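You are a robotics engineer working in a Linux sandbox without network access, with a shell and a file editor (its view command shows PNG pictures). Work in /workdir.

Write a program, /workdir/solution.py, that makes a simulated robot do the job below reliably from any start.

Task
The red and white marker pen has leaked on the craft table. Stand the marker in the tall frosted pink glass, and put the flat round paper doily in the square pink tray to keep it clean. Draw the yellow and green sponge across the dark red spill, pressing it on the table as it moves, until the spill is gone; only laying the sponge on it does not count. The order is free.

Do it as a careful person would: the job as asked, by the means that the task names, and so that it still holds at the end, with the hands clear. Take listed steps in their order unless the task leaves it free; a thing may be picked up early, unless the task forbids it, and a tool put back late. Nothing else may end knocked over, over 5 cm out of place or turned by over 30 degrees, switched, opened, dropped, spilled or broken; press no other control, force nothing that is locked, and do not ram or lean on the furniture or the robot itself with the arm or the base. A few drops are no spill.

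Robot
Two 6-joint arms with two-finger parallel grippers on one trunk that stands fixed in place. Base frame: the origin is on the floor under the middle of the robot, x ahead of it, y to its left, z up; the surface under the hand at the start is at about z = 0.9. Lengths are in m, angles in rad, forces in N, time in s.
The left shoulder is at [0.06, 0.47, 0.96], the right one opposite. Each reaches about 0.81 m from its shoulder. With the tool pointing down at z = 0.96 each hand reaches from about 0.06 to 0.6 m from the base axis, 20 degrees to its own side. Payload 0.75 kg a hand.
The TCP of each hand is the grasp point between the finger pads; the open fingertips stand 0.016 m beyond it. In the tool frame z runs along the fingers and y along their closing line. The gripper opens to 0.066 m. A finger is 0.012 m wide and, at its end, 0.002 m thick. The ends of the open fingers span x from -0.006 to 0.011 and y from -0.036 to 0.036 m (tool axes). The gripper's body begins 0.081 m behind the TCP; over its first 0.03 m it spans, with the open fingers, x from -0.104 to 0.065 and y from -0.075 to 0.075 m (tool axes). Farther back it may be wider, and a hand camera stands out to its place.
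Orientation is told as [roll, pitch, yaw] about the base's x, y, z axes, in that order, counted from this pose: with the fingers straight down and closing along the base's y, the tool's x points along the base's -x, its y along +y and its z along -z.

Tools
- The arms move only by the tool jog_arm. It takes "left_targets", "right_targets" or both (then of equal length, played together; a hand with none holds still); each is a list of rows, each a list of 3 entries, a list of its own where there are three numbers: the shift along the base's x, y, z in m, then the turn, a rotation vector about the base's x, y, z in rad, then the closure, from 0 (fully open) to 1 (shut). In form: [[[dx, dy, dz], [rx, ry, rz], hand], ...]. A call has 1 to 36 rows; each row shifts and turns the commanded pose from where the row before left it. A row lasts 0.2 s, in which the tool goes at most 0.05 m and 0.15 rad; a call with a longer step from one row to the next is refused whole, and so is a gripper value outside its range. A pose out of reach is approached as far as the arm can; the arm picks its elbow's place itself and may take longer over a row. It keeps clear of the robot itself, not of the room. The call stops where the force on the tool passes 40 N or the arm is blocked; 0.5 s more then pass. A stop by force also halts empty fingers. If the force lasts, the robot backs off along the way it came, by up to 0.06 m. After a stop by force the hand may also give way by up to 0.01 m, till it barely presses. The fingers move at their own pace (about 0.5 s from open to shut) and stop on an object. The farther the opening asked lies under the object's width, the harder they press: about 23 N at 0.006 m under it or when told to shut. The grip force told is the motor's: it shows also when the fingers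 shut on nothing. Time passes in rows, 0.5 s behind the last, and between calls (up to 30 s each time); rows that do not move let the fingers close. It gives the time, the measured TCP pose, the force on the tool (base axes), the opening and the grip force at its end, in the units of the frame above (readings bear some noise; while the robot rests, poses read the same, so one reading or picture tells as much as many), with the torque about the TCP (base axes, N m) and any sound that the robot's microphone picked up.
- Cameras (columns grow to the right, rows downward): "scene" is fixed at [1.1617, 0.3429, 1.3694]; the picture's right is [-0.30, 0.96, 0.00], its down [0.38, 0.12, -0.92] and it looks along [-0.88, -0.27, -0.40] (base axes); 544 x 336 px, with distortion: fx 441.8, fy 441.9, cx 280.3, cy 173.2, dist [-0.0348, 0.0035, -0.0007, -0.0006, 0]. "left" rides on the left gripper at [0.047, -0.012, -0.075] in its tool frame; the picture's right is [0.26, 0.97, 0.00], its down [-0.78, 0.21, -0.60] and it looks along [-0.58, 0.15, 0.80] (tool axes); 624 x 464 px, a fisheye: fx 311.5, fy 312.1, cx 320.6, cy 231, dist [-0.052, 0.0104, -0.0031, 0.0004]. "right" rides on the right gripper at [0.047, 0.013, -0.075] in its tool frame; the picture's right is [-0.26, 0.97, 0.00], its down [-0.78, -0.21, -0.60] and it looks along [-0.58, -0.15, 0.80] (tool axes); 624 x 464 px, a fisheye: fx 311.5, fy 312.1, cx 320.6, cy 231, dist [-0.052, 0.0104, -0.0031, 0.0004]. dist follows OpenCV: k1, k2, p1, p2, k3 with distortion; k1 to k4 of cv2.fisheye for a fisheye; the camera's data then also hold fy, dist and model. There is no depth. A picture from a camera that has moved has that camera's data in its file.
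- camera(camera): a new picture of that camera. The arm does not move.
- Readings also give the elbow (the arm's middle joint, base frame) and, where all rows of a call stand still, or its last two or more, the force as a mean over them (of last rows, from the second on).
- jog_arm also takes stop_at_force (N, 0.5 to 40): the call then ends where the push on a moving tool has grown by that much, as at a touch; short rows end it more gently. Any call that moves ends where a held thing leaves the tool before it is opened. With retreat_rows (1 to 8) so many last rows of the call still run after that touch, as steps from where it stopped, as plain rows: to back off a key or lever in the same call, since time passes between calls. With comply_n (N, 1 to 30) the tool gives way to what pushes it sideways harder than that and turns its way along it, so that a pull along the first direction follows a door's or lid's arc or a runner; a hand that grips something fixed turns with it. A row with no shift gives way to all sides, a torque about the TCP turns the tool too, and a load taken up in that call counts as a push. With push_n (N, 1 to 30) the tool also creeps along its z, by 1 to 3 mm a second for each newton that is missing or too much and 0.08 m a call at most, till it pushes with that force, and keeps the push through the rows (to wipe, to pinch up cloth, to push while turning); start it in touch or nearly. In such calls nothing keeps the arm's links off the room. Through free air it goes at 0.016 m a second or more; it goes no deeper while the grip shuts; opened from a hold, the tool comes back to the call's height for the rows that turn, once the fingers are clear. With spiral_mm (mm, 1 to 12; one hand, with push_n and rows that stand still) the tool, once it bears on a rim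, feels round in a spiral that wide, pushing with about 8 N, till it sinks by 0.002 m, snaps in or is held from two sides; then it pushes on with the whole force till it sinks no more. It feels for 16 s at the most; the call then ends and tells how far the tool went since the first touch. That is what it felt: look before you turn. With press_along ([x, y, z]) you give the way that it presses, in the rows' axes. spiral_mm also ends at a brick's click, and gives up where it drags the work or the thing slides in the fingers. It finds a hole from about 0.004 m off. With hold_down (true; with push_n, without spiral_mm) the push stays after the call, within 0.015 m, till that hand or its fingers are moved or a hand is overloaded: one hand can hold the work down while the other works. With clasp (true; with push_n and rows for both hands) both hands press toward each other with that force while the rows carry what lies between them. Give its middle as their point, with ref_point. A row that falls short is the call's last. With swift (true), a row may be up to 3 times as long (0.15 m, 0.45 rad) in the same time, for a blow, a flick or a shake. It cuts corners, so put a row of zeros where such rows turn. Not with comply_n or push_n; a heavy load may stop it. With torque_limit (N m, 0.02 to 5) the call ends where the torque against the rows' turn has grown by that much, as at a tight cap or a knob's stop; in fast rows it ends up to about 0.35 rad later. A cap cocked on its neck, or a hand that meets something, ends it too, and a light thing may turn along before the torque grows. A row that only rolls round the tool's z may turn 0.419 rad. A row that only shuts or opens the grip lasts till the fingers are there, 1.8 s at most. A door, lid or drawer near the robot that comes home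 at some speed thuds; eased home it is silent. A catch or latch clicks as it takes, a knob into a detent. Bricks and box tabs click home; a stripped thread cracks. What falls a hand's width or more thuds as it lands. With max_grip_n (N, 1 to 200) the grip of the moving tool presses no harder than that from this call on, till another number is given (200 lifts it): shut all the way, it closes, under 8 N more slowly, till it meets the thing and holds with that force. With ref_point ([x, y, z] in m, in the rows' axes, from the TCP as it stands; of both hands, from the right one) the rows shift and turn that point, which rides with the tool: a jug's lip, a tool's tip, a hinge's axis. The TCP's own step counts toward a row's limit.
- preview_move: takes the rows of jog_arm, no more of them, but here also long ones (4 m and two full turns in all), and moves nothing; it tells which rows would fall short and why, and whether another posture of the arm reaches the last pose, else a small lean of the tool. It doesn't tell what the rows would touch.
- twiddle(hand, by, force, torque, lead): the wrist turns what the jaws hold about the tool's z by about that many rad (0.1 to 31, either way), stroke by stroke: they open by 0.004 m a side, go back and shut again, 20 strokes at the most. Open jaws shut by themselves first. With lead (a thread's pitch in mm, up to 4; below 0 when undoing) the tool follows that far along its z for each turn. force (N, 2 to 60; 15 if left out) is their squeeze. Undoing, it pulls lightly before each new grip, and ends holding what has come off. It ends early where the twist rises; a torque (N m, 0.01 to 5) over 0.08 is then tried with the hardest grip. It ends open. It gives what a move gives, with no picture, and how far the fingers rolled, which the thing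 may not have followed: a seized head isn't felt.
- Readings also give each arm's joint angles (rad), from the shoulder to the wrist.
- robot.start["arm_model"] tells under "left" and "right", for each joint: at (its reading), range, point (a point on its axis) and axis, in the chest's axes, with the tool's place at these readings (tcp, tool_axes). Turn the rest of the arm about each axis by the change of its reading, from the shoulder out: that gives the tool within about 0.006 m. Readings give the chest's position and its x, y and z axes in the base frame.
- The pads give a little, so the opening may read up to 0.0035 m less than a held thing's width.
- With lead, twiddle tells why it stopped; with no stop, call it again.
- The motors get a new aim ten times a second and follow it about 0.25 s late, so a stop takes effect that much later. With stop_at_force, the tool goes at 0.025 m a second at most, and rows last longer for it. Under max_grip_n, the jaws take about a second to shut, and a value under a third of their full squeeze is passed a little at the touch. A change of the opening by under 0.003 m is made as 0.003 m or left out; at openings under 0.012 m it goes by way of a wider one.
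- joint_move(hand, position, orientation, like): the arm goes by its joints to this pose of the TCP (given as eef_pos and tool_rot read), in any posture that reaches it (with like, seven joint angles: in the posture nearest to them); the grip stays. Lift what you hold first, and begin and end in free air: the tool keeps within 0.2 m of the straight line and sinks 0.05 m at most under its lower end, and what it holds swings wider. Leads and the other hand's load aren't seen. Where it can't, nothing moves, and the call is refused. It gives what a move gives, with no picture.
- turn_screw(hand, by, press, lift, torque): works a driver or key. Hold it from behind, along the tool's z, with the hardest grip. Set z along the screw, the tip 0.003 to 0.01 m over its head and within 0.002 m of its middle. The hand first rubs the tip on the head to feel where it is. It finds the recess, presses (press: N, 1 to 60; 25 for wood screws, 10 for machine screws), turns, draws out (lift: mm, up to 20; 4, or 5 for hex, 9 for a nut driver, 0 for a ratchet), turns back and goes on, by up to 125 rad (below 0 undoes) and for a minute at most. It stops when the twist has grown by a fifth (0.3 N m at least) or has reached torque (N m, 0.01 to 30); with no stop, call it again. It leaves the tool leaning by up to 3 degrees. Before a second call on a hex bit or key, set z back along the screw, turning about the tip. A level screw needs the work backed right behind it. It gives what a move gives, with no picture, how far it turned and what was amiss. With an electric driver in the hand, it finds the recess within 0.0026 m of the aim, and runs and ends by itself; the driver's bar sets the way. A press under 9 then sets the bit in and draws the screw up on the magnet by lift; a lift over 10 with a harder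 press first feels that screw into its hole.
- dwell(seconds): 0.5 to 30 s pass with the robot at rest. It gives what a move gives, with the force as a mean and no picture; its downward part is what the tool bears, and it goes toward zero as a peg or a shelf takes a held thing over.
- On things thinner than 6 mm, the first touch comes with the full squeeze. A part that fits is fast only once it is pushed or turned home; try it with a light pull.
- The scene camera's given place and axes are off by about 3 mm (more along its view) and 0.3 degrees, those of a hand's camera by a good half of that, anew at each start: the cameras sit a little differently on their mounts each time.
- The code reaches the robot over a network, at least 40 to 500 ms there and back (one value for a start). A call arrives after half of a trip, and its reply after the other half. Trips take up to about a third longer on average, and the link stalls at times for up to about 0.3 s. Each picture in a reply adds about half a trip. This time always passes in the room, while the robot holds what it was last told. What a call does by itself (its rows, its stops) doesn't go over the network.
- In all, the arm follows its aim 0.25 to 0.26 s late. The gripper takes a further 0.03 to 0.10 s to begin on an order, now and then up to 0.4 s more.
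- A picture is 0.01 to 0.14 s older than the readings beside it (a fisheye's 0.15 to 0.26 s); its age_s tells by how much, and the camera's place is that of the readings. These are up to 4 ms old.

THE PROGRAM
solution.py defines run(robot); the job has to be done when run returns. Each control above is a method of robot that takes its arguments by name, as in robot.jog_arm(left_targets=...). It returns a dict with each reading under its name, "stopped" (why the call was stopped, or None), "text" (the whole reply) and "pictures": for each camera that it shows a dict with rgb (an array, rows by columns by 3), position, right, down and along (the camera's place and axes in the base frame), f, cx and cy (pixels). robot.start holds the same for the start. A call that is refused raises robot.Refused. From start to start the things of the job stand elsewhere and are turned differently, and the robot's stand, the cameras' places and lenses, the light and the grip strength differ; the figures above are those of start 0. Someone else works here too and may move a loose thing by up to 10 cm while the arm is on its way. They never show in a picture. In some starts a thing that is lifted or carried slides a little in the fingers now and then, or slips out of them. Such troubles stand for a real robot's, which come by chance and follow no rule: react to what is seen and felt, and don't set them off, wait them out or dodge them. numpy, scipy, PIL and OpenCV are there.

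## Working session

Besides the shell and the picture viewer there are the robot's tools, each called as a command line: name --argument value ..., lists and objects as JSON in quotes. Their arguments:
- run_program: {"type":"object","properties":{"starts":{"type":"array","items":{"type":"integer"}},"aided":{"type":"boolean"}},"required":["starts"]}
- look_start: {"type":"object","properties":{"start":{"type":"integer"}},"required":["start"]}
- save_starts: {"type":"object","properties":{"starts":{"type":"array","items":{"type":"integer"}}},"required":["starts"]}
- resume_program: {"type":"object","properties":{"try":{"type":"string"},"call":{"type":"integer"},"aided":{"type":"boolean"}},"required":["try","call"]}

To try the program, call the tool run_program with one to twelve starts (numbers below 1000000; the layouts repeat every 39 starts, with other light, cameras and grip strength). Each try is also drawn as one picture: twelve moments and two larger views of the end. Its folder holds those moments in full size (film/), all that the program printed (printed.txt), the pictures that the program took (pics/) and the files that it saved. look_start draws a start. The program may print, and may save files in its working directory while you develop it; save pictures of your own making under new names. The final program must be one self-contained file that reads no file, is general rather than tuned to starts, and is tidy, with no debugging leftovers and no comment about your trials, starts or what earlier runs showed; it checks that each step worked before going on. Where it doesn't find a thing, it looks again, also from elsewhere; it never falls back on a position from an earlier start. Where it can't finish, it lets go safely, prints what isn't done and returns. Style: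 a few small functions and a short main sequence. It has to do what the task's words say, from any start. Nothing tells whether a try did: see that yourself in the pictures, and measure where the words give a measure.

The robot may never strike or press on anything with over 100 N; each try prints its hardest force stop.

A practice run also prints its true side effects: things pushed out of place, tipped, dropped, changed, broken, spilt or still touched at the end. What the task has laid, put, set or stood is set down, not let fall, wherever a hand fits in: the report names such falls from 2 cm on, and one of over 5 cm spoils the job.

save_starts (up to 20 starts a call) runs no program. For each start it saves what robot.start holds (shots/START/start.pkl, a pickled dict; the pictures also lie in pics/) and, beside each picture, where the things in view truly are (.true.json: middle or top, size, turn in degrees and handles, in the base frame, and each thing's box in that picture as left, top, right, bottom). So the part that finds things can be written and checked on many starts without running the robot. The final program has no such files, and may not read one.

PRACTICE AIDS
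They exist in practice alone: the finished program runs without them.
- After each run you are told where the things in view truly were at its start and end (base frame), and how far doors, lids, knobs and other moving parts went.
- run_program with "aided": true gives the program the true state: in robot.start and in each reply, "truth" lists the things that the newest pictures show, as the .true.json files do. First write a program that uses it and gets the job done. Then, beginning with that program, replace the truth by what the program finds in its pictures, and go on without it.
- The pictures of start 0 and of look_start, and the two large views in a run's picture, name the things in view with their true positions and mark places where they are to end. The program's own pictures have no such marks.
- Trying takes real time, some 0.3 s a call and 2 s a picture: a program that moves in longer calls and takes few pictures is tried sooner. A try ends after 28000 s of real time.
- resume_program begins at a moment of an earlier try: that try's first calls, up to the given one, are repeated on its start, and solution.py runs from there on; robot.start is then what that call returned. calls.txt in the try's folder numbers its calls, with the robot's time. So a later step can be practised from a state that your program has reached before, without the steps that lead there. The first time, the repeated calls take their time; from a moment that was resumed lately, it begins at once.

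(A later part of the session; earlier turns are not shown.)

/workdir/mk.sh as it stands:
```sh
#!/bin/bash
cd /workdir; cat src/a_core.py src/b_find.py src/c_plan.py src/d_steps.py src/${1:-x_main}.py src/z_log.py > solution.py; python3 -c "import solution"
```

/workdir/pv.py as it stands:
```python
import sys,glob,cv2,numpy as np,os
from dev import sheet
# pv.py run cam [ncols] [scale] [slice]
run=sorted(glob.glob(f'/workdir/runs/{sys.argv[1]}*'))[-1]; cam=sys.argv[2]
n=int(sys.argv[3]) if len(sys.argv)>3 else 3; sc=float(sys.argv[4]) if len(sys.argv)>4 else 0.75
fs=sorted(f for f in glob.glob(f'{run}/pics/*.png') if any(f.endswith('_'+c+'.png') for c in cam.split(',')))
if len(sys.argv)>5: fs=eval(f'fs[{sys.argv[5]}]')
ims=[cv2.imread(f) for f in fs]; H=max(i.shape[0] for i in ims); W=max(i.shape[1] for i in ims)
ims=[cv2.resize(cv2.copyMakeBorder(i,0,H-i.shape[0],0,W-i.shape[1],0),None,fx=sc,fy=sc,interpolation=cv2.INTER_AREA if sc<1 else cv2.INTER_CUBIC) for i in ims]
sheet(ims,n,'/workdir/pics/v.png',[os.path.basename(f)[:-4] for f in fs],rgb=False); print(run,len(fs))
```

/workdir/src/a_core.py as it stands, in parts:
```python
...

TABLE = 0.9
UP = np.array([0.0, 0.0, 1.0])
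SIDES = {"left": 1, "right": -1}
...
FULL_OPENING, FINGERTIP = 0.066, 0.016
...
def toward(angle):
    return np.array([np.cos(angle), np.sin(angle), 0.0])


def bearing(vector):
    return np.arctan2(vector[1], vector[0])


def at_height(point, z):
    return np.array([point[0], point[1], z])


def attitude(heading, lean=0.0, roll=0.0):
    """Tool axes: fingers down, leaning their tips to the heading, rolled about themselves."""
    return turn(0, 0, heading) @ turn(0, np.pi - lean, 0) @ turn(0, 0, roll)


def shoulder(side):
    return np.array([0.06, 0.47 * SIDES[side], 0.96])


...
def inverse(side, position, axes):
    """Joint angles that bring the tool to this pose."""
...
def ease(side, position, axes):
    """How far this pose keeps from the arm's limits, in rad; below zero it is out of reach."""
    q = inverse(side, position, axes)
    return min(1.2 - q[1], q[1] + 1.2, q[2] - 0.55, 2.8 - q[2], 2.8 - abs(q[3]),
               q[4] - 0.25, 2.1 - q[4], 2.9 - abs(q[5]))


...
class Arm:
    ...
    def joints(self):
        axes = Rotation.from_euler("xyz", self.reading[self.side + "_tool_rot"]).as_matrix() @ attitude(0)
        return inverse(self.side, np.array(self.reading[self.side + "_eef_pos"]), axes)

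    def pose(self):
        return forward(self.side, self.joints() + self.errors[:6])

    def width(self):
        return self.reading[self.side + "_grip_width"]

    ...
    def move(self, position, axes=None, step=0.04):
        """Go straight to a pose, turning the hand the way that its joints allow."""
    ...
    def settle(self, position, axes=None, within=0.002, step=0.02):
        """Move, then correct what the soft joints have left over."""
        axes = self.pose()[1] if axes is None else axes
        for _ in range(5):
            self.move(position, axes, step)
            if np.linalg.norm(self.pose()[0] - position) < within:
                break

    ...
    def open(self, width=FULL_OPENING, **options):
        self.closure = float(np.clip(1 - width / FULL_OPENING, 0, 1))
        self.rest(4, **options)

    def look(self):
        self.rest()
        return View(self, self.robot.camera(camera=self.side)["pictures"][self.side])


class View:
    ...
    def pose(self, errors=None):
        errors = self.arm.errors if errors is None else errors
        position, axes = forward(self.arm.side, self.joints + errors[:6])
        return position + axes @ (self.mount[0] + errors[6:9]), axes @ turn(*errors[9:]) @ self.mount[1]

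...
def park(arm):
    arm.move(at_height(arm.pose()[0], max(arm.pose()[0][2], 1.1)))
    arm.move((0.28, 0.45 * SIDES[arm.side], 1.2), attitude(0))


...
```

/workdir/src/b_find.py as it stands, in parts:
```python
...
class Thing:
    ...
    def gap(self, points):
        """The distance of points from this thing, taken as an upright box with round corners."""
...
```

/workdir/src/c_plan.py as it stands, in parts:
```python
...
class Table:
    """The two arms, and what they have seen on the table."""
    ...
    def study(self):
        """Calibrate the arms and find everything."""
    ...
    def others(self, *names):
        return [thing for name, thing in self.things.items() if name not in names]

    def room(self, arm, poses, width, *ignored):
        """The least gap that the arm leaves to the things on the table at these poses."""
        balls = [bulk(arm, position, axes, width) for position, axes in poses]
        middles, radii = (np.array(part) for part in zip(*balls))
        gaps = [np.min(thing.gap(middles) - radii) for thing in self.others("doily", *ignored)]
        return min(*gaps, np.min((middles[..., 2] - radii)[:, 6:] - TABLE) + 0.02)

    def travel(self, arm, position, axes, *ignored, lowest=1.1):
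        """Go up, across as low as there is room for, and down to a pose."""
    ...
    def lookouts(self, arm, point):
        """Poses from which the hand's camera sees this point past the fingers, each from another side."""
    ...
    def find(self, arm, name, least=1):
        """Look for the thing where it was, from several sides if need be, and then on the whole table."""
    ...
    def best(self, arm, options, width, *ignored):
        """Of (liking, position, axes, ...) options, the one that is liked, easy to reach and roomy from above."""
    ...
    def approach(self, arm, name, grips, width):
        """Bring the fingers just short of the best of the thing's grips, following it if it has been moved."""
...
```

```bash
cd /workdir; python3 - <<'EOF'
s=open('src/c_plan.py').read()
s=s.replace('''        return min(*gaps, np.min((middles[..., 2] - radii)[:, 6:] - TABLE) + 0.02)
''','''        ground = np.where(middles[..., 0] + radii > self.edge, TABLE, PLATFORM)
        return min(*gaps, np.min((middles[..., 2] - radii - ground)[:, 6:]))
''')
open('src/c_plan.py','w').write(s)
s=open('src/a_core.py').read()
s=s.replace("TABLE = 0.9\n","TABLE, PLATFORM = 0.9, 0.833  # heights of the table and of the board that bears the arms\n")
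open('src/a_core.py','w').write(s)
EOF
cat > src/e_doily.py <<'EOF'


# ---------------------------------------------------------------- the doily

DOILY_RADIUS, INSIDE_EDGE = 0.085, 0.035


def doily_route(table):
    """Points on the doily's way to the place at the table's edge where it has most room."""
    doily, home = table.things["doily"], table.homes["tray"]

    def worth(way):
        room = min(home.gap(way[-1]), *(thing.gap(way).min() for thing in table.others("doily", "tray"))) - DOILY_RADIUS
        return min(room, 0.02) - 0.04 * np.linalg.norm(way[-1] - way[0])

    return max((np.linspace(doily.place, (table.edge + INSIDE_EDGE, y, TABLE), 12) for y in np.arange(-0.08, 0.25, 0.01)), key=worth)


def tray_grips(tray, doily, goal):
    """Pinches on the walls that face the doily, which can be kept up until the tray has reached the goal."""
    for side, along, lean in itertools.product(range(4), (-1, 1), (0.0, 0.15, 0.3, 0.45)):
        out = tray.yaw + side * np.pi / 2
        facing = toward(out) @ toward(bearing(doily.place - tray.place))
        axes = attitude(out + along * np.pi / 2, lean)
        position = tray.place + 0.096 * toward(out) + 0.008 * UP - axes @ (0.011, 0, FINGERTIP)
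        if facing > 0.3 and ease("left", position + goal - tray.place, axes) > 0:
            yield facing - 0.2 * lean, position, axes


def move_tray(table, goal):
    arm = table.left
    position, axes = table.approach(arm, "tray", lambda tray: tray_grips(tray, table.things["doily"], goal), 0.035)
    arm.settle(position + 0.025 * UP, axes, within=0.004)
    arm.settle(position, axes, within=0.003, step=0.01)
    arm.open(0)
    print("   wall", arm.width())
    arm.look()
    shift = goal - table.things["tray"].place
    arm.settle(position + 0.012 * UP, axes, within=0.004, step=0.01)
    arm.move(position + shift + 0.012 * UP, axes, step=0.015)
    arm.settle(position + shift, axes, within=0.004, step=0.01)
    arm.open(0.03)
    arm.shift(0.06 * UP)
    arm.open()
    table.things["tray"].place = goal
    table.find(arm, "tray")


def clear_route(table, route):
    tray = table.find(table.left, "tray")
    if tray.gap(route).min() > DOILY_RADIUS + 0.002:
        return
    for distance, way in itertools.product(np.arange(0.02, 0.16, 0.01), (1.57, 1.3, 1.8, 1.0)):
        shift = distance * toward(way)
        if tray.gap(route - shift).min() > DOILY_RADIUS + 0.012:
            return move_tray(table, tray.place + shift)


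def doily_presses(doily, goal):
    radial = bearing((doily.place + goal) / 2 - shoulder("left"))
    for aside, lean in itertools.product((0, -0.5, 0.5), (0.0, 0.15, 0.3, 0.45)):
        axes = attitude(radial + aside, lean)
        position = doily.place - axes @ (0.011, 0, FINGERTIP)
        if ease("left", position + goal - doily.place, axes) > 0:
            yield -0.3 * lean - 0.1 * abs(aside), position, axes


def slide_doily(table, goal):
    arm = table.left
    position, axes = table.approach(arm, "doily", lambda doily: doily_presses(doily, goal), FULL_OPENING)
    arm.open(0)
    arm.settle(position + 0.008 * UP, axes, within=0.003)
    arm.shift(-0.02 * UP, step=0.005)
    for _ in range(2):
        arm.shift(at_height(position + goal - table.things["doily"].place - arm.pose()[0], 0), step=0.012)
    arm.shift(0.06 * UP)
    arm.open()
    table.things["doily"].place = goal
    return table.find(arm, "doily")


def sideways(heading, pitch):
    """Tool axes with the fingers one above the other, pointing to the heading and down by the pitch."""
    return attitude(heading, np.pi / 2 - pitch, np.pi / 2)


def pick_doily(table, doily):
    arm, options = table.left, []
    for heading in np.arange(-0.5, 0.51, 0.1):
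        axes = sideways(heading, 0.25)
        tips = doily.place - toward(heading) * (doily.place[0] - table.edge + 0.012 + 0.01 * abs(heading)) / np.cos(heading)
        options.append((-0.3 * abs(heading), tips - FINGERTIP * axes[:, 2], axes, heading))
    position, axes, heading = table.best(arm, options, 0.0)
    arm.open(0.045)
    table.travel(arm, position - 0.06 * toward(heading) + 0.07 * UP, axes)
    arm.settle(position - 0.06 * toward(heading), axes, within=0.004)
    arm.look()
    arm.settle(position, axes, within=0.003, step=0.012)
    arm.look()
    arm.open(0)
    print("   pinch", arm.width())
    ahead = np.linalg.norm((doily.place - arm.pose()[0] - FINGERTIP * axes[:, 2])[:2])
    arm.shift(0.08 * UP)
    arm.look()
    table.left.robot.camera(camera="scene")
    return ahead


PITCH = 0.7


def lay_doily(table, ahead):
    arm, tray, options = table.left, table.things["tray"], []
    for heading in bearing(tray.place - shoulder("left")) + np.arange(0.3, 2.2, 0.15):
        axes = sideways(heading, PITCH)
        position = tray.place - ahead * toward(heading) + 0.022 * UP - FINGERTIP * axes[:, 2]
        options.append((-0.1 * np.abs(inverse("left", position, axes) - arm.joints()).max(), position, axes, heading))
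    position, axes, heading = table.best(arm, options, 0.0, "tray")
    table.travel(arm, position + 0.07 * UP, axes, "tray", lowest=1.0)
    table.left.robot.camera(camera="scene")
    arm.settle(position, axes, within=0.003, step=0.01)
    table.left.robot.camera(camera="scene"); print("   low", dev_doily())
    arm.open(0.02)
    table.left.robot.camera(camera="scene"); print("   open", dev_doily())
    arm.shift(-0.045 * toward(heading) + 0.025 * UP, step=0.008)
    table.left.robot.camera(camera="scene"); print("   back", dev_doily())
    arm.shift(0.08 * UP)
    arm.open()
    table.travel(arm, *next(table.lookouts(arm, tray.place)))
    arm.look()


def put_doily(table):
    table.find(table.left, "doily")
    route = doily_route(table)
    print("   route", route[-1])
    clear_route(table, route)
    doily = slide_doily(table, route[-1])
    if np.linalg.norm(table.things["tray"].place - table.homes["tray"].place) > 0.03:
        move_tray(table, table.homes["tray"].place)
    lay_doily(table, pick_doily(table, doily))
EOF
cat >> src/z_log.py <<'EOF'
def dev_doily():
    d, t = TRUTH.get('flat paper doily'), TRUTH.get('doily tray')
    return '' if not d else f"{(np.array(d['centre']) - [*t['centre'][:2], 0.9]).round(3)} top {d['top_z']} open {d['lies_open']} z {[c[2] for c in d['own_corners']]}"
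EOF
cat > src/x_main.py <<'EOF'


def run(robot):
    table = Table(robot)
    table.study()
    table.homes = {n: Thing(n, *t.place[:2], t.yaw) for n, t in table.things.items()}
    print('edge', table.edge)
    for step in (put_doily,):
        try:
            step(table)
        except Failed as e:
            print('FAILED', e)
            for arm in table.arms: arm.load = []; arm.open()
        for arm in table.arms: park(arm)
EOF
sed -i 's#src/d_steps.py#src/d_steps.py src/e_doily.py#' mk.sh; ./mk.sh
```

```text
(no output)
```

run_program --starts '[7,0]' --aided true

```text
start 7: the program ran to its end; ended at 189 s after 115 calls; force stops 0; side effects: none; picture: runs/015_start7/film.png
truly, at the start (base frame, m): marker pen middle [0.504, -0.275, 0.909], turned 93.0 degrees; pink tumbler top [0.36, -0.433, 0.909], turned 105.0 degrees; flat paper doily middle [0.38, 0.05, 0.9], its own corners [[0.429, 0.119, 0.9], [0.31, 0.099, 0.9], [0.331, -0.02, 0.9], [0.45, 0.001, 0.9]], 100% lying open; doily tray middle [0.438, 0.305, 0.911], turned -45.0 degrees; sponge middle [0.348, -0.174, 0.916]; frosted glass middle [0.36, -0.433, 0.958], turned 105.0 degrees; hanging ribbon middle [0.582, -0.457, 0.921], its own corners [[0.48, -0.392, 0.9], [0.504, -0.362, 0.9], [0.532, -0.497, 0.9], [0.495, -0.488, 0.9]], 54% lying open
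truly, at the end (base frame, m): marker pen middle [0.504, -0.275, 0.909], turned 93.0 degrees; pink tumbler top [0.36, -0.433, 0.909], turned 105.0 degrees; flat paper doily middle [0.438, 0.302, 0.904], its own corners [[0.434, 0.387, 0.904], [0.353, 0.299, 0.904], [0.441, 0.217, 0.904], [0.522, 0.306, 0.904]], 100% lying open; doily tray middle [0.438, 0.305, 0.911], turned -45.0 degrees; sponge middle [0.348, -0.174, 0.916]; frosted glass middle [0.36, -0.433, 0.958], turned 105.0 degrees; hanging ribbon middle [0.582, -0.457, 0.921], its own corners [[0.48, -0.392, 0.9], [0.504, -0.362, 0.9], [0.532, -0.497, 0.9], [0.495, -0.488, 0.9]], 54% lying open
edge 0.22900000000000006
   fit doily 1 0.94 [0.384 0.054] 0.0 true [0.38, 0.05, 0.9]  
   route [0.264 0.05  0.9  ]
   fit tray 1 0.77 [0.439 0.309] 0.8 true [0.438, 0.305, 0.911] -45.0 0
   best 0.75 [0.39  0.045 0.916] [ 0. -0. -1.]
   fit doily 1 0.61 [0.385 0.054] 0.0 true [0.38, 0.05, 0.9]  
   best 0.75 [0.39  0.045 0.916] [ 0. -0. -1.]
   fit doily 1 0.58 [0.256 0.055] 0.0 true [0.252, 0.052, 0.9]  
   best 0.64 [0.201 0.055 0.904] [ 0.97 -0.   -0.25]
   pinch 0.0014
   best 0.67 [0.399 0.278 0.932] [ 0.61  0.46 -0.64]
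   low [ 0.    -0.003  0.014] top 0.949 open 1.0 z [0.904, 0.939, 0.926, 0.904]
   open [ 0.001 -0.003  0.014] top 0.94 open 1.0 z [0.904, 0.934, 0.922, 0.904]
   back [ 0.    -0.003  0.004] top 0.904 open 1.0 z [0.904, 0.904, 0.904, 0.904]

start 0: the program ran to its end; ended at 198 s after 104 calls; force stops 0; side effects: none; picture: runs/015_start0/film.png
truly, at the start (base frame, m): marker pen middle [0.539, -0.223, 0.909], turned -1.0 degrees; pink tumbler top [0.32, -0.364, 0.909], turned -69.0 degrees; flat paper doily middle [0.43, 0.049, 0.9], its own corners [[0.479, 0.118, 0.9], [0.36, 0.098, 0.9], [0.38, -0.02, 0.9], [0.499, 0.0, 0.9]], 100% lying open; doily tray middle [0.484, 0.179, 0.911], turned 76.0 degrees; sponge middle [0.337, -0.153, 0.916]; frosted glass middle [0.32, -0.364, 0.958], turned -69.0 degrees; hanging ribbon middle [0.632, -0.457, 0.921], its own corners [[0.531, -0.392, 0.9], [0.554, -0.362, 0.9], [0.582, -0.497, 0.9], [0.546, -0.488, 0.9]], 54% lying open
truly, at the end (base frame, m): marker pen middle [0.539, -0.223, 0.909], turned -1.0 degrees; pink tumbler top [0.32, -0.364, 0.909], turned -69.0 degrees; flat paper doily middle [0.43, 0.049, 0.9], its own corners [[0.479, 0.118, 0.9], [0.36, 0.098, 0.9], [0.38, -0.02, 0.9], [0.499, 0.0, 0.9]], 100% lying open; doily tray middle [0.484, 0.179, 0.911], turned 76.0 degrees; sponge middle [0.337, -0.153, 0.916]; frosted glass middle [0.32, -0.364, 0.958], turned -69.0 degrees; hanging ribbon middle [0.632, -0.457, 0.921], its own corners [[0.531, -0.392, 0.9], [0.554, -0.362, 0.9], [0.582, -0.497, 0.9], [0.546, -0.488, 0.9]], 54% lying open
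edge 0.26900000000000013
   fit doily 1 0.62 [0.424 0.044] 0.0 true [0.43, 0.049, 0.9]  
   route [0.304 0.01  0.9  ]
   fit tray 1 0.71 [0.482 0.171] 1.3 true [0.484, 0.179, 0.911] 76.0 0
   best 1.74 [0.445 0.082 0.924] [-0.  0. -1.]
   fit tray 1 0.28 [0.467 0.175] 1.3 true [0.484, 0.179, 0.911] 76.0 0
   fit tray 1 0.59 [0.48 0.17] 1.32 true [0.484, 0.179, 0.911] 76.0 0
   best 1.74 [0.446 0.08  0.924] [-0.  0. -1.]
   fit tray 1 0.27 [0.467 0.167] 1.15 true [0.484, 0.179, 0.911] 76.0 0
   fit tray 1 0.59 [0.48  0.172] 1.29 true [0.484, 0.179, 0.911] 76.0 0
   best 1.74 [0.443 0.083 0.924] [-0.  0. -1.]
   fit tray 1 0.27 [0.465 0.176] 1.31 true [0.484, 0.179, 0.911] 76.0 0
   fit tray 1 0.6 [0.48  0.171] 1.3 true [0.484, 0.179, 0.911] 76.0 0
   best 1.74 [0.444 0.082 0.924] [-0.  0. -1.]
   fit tray 1 0.27 [0.467 0.176] 1.3 true [0.484, 0.179, 0.911] 76.0 0
   fit tray 1 0.62 [0.48 0.17] 1.31 true [0.484, 0.179, 0.911] 76.0 0
FAILED the tray was not where it had been seen
```

```bash
cd /workdir; python3 pv.py 015_start7 left,scene 4 0.6 10:; python3 - <<'EOF'
import glob,re,numpy as np
out=[]
for f in glob.glob('/workdir/runs/01[2-5]*/moves.txt'):
    for l in open(f):
        m=re.search(r'F (\[.*?\])',l)
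        if m: out.append((np.linalg.norm(eval(m.group(1))),f.split('/')[-2],l[:90].strip()))
for o in sorted(out)[-6:]: print(round(o[0]),*o[1:])
EOF
```

```text
/workdir/runs/015_start7 13
34 013_start4 20 l t=24.9 10 [0.3782 0.0155 1.1076] [ 0.11 -0.3  -0.95] F [-18.4, 24.1, -14.6] w 0.0659
34 013_start4 21 l t=26.0 2 [0.3796 0.0139 1.1075] [ 0.11 -0.31 -0.94] F [-18.3, 23.3, -16.3] w 0.0659 0
34 014_start0 133 r t=219.5 1 [ 0.5642 -0.0967  0.923 ] [ 0.26  0.21 -0.94] F [27.5, 19.6, 4.2] w 0.0466
34 014_start0 131 r t=217.3 1 [ 0.5669 -0.0953  0.9568] [ 0.27  0.22 -0.94] F [-27.4, -18.8, -8.0] w 0.0
35 013_start5 47 r t=63.8 2 [ 0.378  -0.0193  1.1095] [ 0.1   0.31 -0.95] F [-19.4, -23.9, -16.0] w 0.06
35 012_start22 46 r t=67.4 10 [ 0.3795 -0.0192  1.1068] [ 0.1   0.3  -0.95] F [-20.2, -23.7, -16.5] w 0.0
```

View /workdir/pics/v.png

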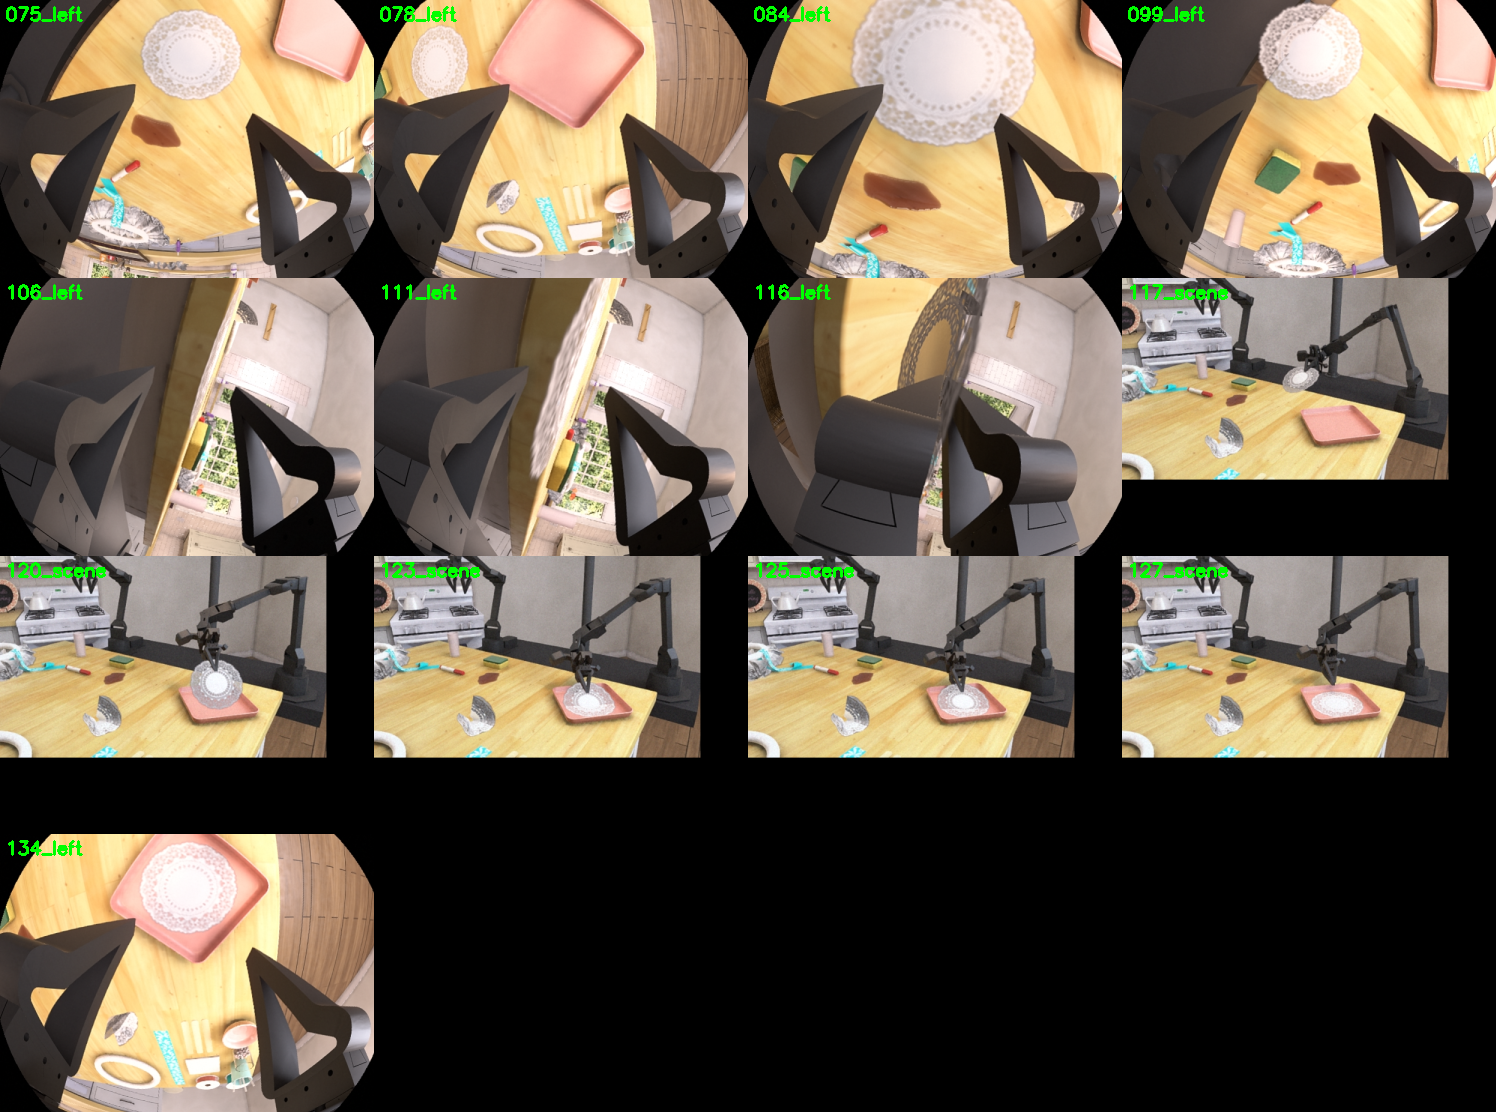

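```bash
cd /workdir/src; ls -la; cat mk.sh; cat a_core.py
```

```text
total 68
drwxr-xr-x 2 agent agent  4096 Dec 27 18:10 .
drwxr-xr-x 7 agent agent  4096 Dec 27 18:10 ..
-rw-r--r-- 1 agent agent 12595 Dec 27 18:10 a_core.py
-rw-r--r-- 1 agent agent  6571 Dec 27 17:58 b_find.py
-rw-r--r-- 1 agent agent  7150 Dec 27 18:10 c_plan.py
-rw-r--r-- 1 agent agent  6215 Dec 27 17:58 d_steps.py
-rw-r--r-- 1 agent agent  5946 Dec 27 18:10 e_doily.py
-rw-r--r-- 1 agent agent   405 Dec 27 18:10 x_main.py
-rw-r--r-- 1 agent agent   331 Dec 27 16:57 x_survey.py
-rw-r--r-- 1 agent agent  2410 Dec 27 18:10 z_log.py
"""Stand the marker in the glass, wipe up the spill, and lay the doily in the tray."""
import itertools

import cv2
import numpy as np
from scipy import ndimage
from scipy.optimize import least_squares, minimize
from scipy.spatial.transform import Rotation

TABLE, PLATFORM = 0.9, 0.833  # heights of the table and of the board that bears the arms
UP = np.array([0.0, 0.0, 1.0])
SIDES = {"left": 1, "right": -1}
UPPER_ARM, FOREARM, HAND, ELBOW_BEND = 0.3058, 0.3, 0.2, 0.196
FULL_OPENING, FINGERTIP = 0.066, 0.016


class Failed(Exception):
    """A step did not work; the text says why."""


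# ---------------------------------------------------------------- geometry

def turn(x, y, z):
    return Rotation.from_rotvec([x, y, z]).as_matrix()


def toward(angle):
    return np.array([np.cos(angle), np.sin(angle), 0.0])


def bearing(vector):
    return np.arctan2(vector[1], vector[0])


def at_height(point, z):
    return np.array([point[0], point[1], z])


def attitude(heading, lean=0.0, roll=0.0):
    """Tool axes: fingers down, leaning their tips to the heading, rolled about themselves."""
    return turn(0, 0, heading) @ turn(0, np.pi - lean, 0) @ turn(0, 0, roll)


def shoulder(side):
    return np.array([0.06, 0.47 * SIDES[side], 0.96])


def forward(side, q):
    """Position and axes of the tool at these joint angles."""
    upper = Rotation.from_euler("ZY", [q[0], q[1] + ELBOW_BEND]).as_matrix()
    fore = Rotation.from_euler("ZY", [q[0], q[1] + q[2]]).as_matrix()
    axes = fore @ Rotation.from_euler("ZYZ", q[3:]).as_matrix()
    return shoulder(side) + UPPER_ARM * upper[:, 2] + FOREARM * fore[:, 2] + HAND * axes[:, 2], axes


def inverse(side, position, axes):
    """Joint angles that bring the tool to this pose."""
    wrist = position - HAND * axes[:, 2] - shoulder(side)
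    cosine = (wrist @ wrist - UPPER_ARM ** 2 - FOREARM ** 2) / (2 * UPPER_ARM * FOREARM)
    elbow = np.arccos(np.clip(cosine, -1, 0.96))
    lift = (np.arctan2(np.hypot(*wrist[:2]), wrist[2])
            - np.arctan2(FOREARM * np.sin(elbow), UPPER_ARM + FOREARM * np.cos(elbow)))
    fore = Rotation.from_euler("ZY", [bearing(wrist), lift + elbow]).as_matrix()
    hand = Rotation.from_matrix(fore.T @ axes).as_euler("ZYZ")
    return np.r_[bearing(wrist), lift - ELBOW_BEND, elbow + ELBOW_BEND, hand]


def ease(side, position, axes):
    """How far this pose keeps from the arm's limits, in rad; below zero it is out of reach."""
    q = inverse(side, position, axes)
    return min(1.2 - q[1], q[1] + 1.2, q[2] - 0.55, 2.8 - q[2], 2.8 - abs(q[3]),
               q[4] - 0.25, 2.1 - q[4], 2.9 - abs(q[5]))


# ---------------------------------------------------------------- arms and cameras

class Arm:
    """One arm, moved in true coordinates once its errors are known."""

    def __init__(self, robot, side):
        self.robot, self.side, self.reading = robot, side, robot.start
        self.closure, self.load = 0.0, []  # the load is a list of balls (x, y, z, radius) in the tool's axes
        self.errors = np.zeros(12)  # six joint zeros, then the camera's shift and turn on its mount

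    def joints(self):
        axes = Rotation.from_euler("xyz", self.reading[self.side + "_tool_rot"]).as_matrix() @ attitude(0)
        return inverse(self.side, np.array(self.reading[self.side + "_eef_pos"]), axes)

    def pose(self):
        return forward(self.side, self.joints() + self.errors[:6])

    def width(self):
        return self.reading[self.side + "_grip_width"]

    def play(self, rows, **options):
        for first in range(0, len(rows), 36):
            targets = [[list(map(float, shift)), list(map(float, spin)), self.closure]
                       for shift, spin in rows[first:first + 36]]
            self.reading = self.robot.jog_arm(**{self.side + "_targets": targets}, **options)
            if self.reading["stopped"]:
                raise Failed(f"the {self.side} arm stopped: {self.reading['stopped']}")

    def move(self, position, axes=None, step=0.04):
        """Go straight to a pose, turning the hand the way that its joints allow."""
        axes = self.pose()[1] if axes is None else axes
        first, last = self.joints(), inverse(self.side, np.array(position), axes) - self.errors[:6]
        shift = forward(self.side, last)[0] - forward(self.side, first)[0]
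        for count in itertools.count(int(np.linalg.norm(shift) / step) + 1):
            way = Rotation.from_matrix([forward(self.side, q)[1] for q in np.linspace(first, last, count + 1)])
            spins = way[1:] * way[:-1].inv()
            if spins.magnitude().max() < 0.13:
                break
        self.play([(shift / count, spin) for spin in spins.as_rotvec()])

    def settle(self, position, axes=None, within=0.002, step=0.02):
        """Move, then correct what the soft joints have left over."""
        axes = self.pose()[1] if axes is None else axes
        for _ in range(5):
            self.move(position, axes, step)
            if np.linalg.norm(self.pose()[0] - position) < within:
                break

    def shift(self, by, step=0.02):
        self.move(self.pose()[0] + by, step=step)

    def rest(self, rows=2, **options):
        self.play([(np.zeros(3), np.zeros(3))] * rows, **options)

    def open(self, width=FULL_OPENING, **options):
        self.closure = float(np.clip(1 - width / FULL_OPENING, 0, 1))
        self.rest(4, **options)

    def look(self):
        self.rest()
        return View(self, self.robot.camera(camera=self.side)["pictures"][self.side])


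class View:
    """A picture of a hand's camera, placed by the arm's present calibration."""

    def __init__(self, arm, picture):
        self.arm, self.rgb, self.joints = arm, np.ascontiguousarray(picture["rgb"]), arm.joints()
        self.focal, self.middle = np.array([picture["f"], picture["fy"]]), np.array([picture["cx"], picture["cy"]])
        self.distortion = np.array(picture["dist"], float)
        position, axes = forward(arm.side, self.joints)
        told = np.array([picture["right"], picture["down"], picture["along"]]).T
        self.mount = axes.T @ (picture["position"] - position), Rotation.from_matrix(axes.T @ told).as_matrix()
        self.free, self.colours = self.unhidden(position, axes, arm.width()), None

    def pose(self, errors=None):
        errors = self.arm.errors if errors is None else errors
        position, axes = forward(self.arm.side, self.joints + errors[:6])
        return position + axes @ (self.mount[0] + errors[6:9]), axes @ turn(*errors[9:]) @ self.mount[1]

    def pixels(self, points, errors=None):
        place, axes = self.pose(errors)
        local = (np.asarray(points) - place) @ axes
        radius = np.hypot(local[..., 0], local[..., 1]) + 1e-9
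        angle = np.minimum(np.arctan2(radius, local[..., 2]), 1.5)
        bent = angle * np.polyval([*self.distortion[::-1], 1], angle ** 2)
        return local[..., :2] * (bent / radius)[..., None] * self.focal + self.middle

    def unhidden(self, position, axes, width):
        """The part of the picture that lies within the lens and is not covered by a finger."""
        free = np.zeros(self.rgb.shape[:2], np.uint8)
        cv2.circle(free, tuple(self.middle.astype(int).tolist()), int(self.focal[0]), 1, -1)
        for sign in (-1, 1):
            corners = np.array([(x, sign * (width / 2 + y), z)
                                for z, xs, ys in ((0.019, (-0.008, 0.013), (-0.002, 0.005)),
                                                  (-0.04, (-0.012, 0.022), (-0.003, 0.034)),
                                                  (-0.08, (-0.012, 0.022), (-0.003, 0.06)))
                                for x in xs for y in ys])
            for a, b, c in itertools.combinations(corners, 3):
                rim = np.concatenate([np.linspace(p, q, 6) for p, q in ((a, b), (b, c), (c, a))])
                cv2.fillPoly(free, [self.pixels(position + rim @ axes.T, np.zeros(12)).astype(np.int32)], 0)
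        return free

    def sample(self, image, points):
        """The image's values where these points (rows by columns by 3) show in it."""
        where = self.pixels(points).astype(np.float32)
        return cv2.remap(image, where[..., 0], where[..., 1], cv2.INTER_LINEAR)


def grid(low, high, pitch, z=TABLE):
    x, y = np.meshgrid(np.arange(low[0], high[0], pitch), np.arange(low[1], high[1], pitch), indexing="ij")
    return np.dstack([x, y, np.full_like(x, z)])


# ---------------------------------------------------------------- calibration

def landmarks(view):
    """Marks on the table top: their places, descriptors and rays in the camera's axes."""
    points = grid((0.2, -0.75), (0.85, 0.75), 0.0013)
    place, axes = view.pose()
    grey = cv2.cvtColor(view.sample(view.rgb, points), cv2.COLOR_RGB2GRAY)
    near = np.sum((points - place) ** 2, axis=2) < place[2] - TABLE
    usable = cv2.erode((view.sample(view.free, points) & (grey > 70) & near).astype(np.uint8), np.ones((15, 15)))
    sift = cv2.SIFT_create(contrastThreshold=0.008, edgeThreshold=12)
    upright = {mark.pt: cv2.KeyPoint(*mark.pt, mark.size, 0, mark.response, mark.octave)
               for mark in sift.detect(grey, usable) if mark.size < 25}
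    marks, descriptors = sift.compute(grey, list(upright.values()))
    spots = points[0, 0] + 0.0013 * np.array([(mark.pt[1], mark.pt[0], 0) for mark in marks]).reshape(-1, 3)
    return spots[:, :2], descriptors, (spots - place) @ axes


def shared_rays(one, other):
    """Pairs of rays to marks that both pictures show."""
    if min(len(one[0]), len(other[0])) < 10:
        return np.zeros((0, 2, 3))
    allowed = np.linalg.norm(one[0][:, None] - other[0], axis=2) < 0.1
    matches = cv2.BFMatcher().knnMatch(one[1], other[1], 2, allowed.astype(np.uint8))
    pairs = np.array([(m[0].queryIdx, m[0].trainIdx) for m in matches
                      if len(m) == 2 and m[0].distance < min(0.8 * m[1].distance, 330)])
    if len(pairs) >= 10:
        fits = cv2.findHomography(one[0][pairs[:, 0]], other[0][pairs[:, 1]], cv2.RANSAC, 0.002)[1]
        pairs = pairs[fits[:, 0] > 0] if fits is not None else []
    if len(pairs) < 10:
        return np.zeros((0, 2, 3))
    pairs = pairs[::len(pairs) // 40 + 1]
    return np.stack([one[2][pairs[:, 0]], other[2][pairs[:, 1]]], axis=1)


def calibrate(arms, views):
    """Fit the arms' errors so that all pictures agree on the table; returns the misfit in pixels."""
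    marks = [landmarks(view) for view in views]
    shared = {(i, j): shared_rays(marks[i], marks[j]) for i, j in itertools.combinations(range(len(views)), 2)}
    rays = np.concatenate(list(shared.values()))
    owners = np.repeat(list(shared), [len(pairs) for pairs in shared.values()], axis=0)
    spread = np.tile([0.014, 0.006, 0.006, 0.04, 0.04, 0.04, *[0.0012] * 3, *[0.003] * 3], len(arms))
    if len(rays) < 100:
        return np.inf

    def misfit(errors):
        poses = [view.pose(errors.reshape(-1, 12)[arms.index(view.arm)]) for view in views]
        places, axes = (np.array(part)[owners] for part in zip(*poses))
        sight = np.einsum("nkij,nkj->nki", axes, rays)
        sight *= ((TABLE - places[..., 2]) / sight[..., 2])[..., None]
        blur = np.linalg.norm(sight, axis=2) ** 1.5 / np.sqrt(places[..., 2] - TABLE) / views[0].focal[0]
        return (np.diff(places + sight, axis=1)[:, 0, :2] / np.hypot(*blur.T)[:, None]).ravel()

    errors, weights = np.zeros(len(spread)), 1.0
    for tolerance in (20, 5, 2, 1, 1):
        weights = 0.3 / np.hypot(1, misfit(errors) / tolerance)
        errors = least_squares(lambda e: np.r_[weights * misfit(e), e / spread], errors, x_scale=spread).x
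    for arm, own in zip(arms, errors.reshape(-1, 12)):
        arm.errors = own
    return np.median(np.abs(misfit(errors)))


def park(arm):
    arm.move(at_height(arm.pose()[0], max(arm.pose()[0][2], 1.1)))
    arm.move((0.28, 0.45 * SIDES[arm.side], 1.2), attitude(0))


def survey(arm, lower=0.0):
    """Pictures of this arm's half of the table, from postures that show up its errors."""
    sign, views = SIDES[arm.side], []
    for x, y, z, heading, lean in ((0.25, 0.40, 1.20, 0.0, 0.0), (0.43, 0.42, 1.17, 0.0, 0.2),
                                   (0.40, 0.33, 1.15, -1.7, -0.3), (0.40, 0.17, 1.13, -0.3, 0.25),
                                   (0.27, 0.10, 1.14, 0.0, 0.0), (0.38, 0.02, 1.11, -1.2, 0.35),
                                   (0.36, 0.17, 1.17, 1.2, -0.5), (0.33, 0.28, 1.19, 1.5, -1.1)):
        arm.move((x, sign * y, z - lower), attitude(sign * heading, lean))
        views.append(arm.look())
    park(arm)
    return viewscat: mk.sh: No such file or directory
```

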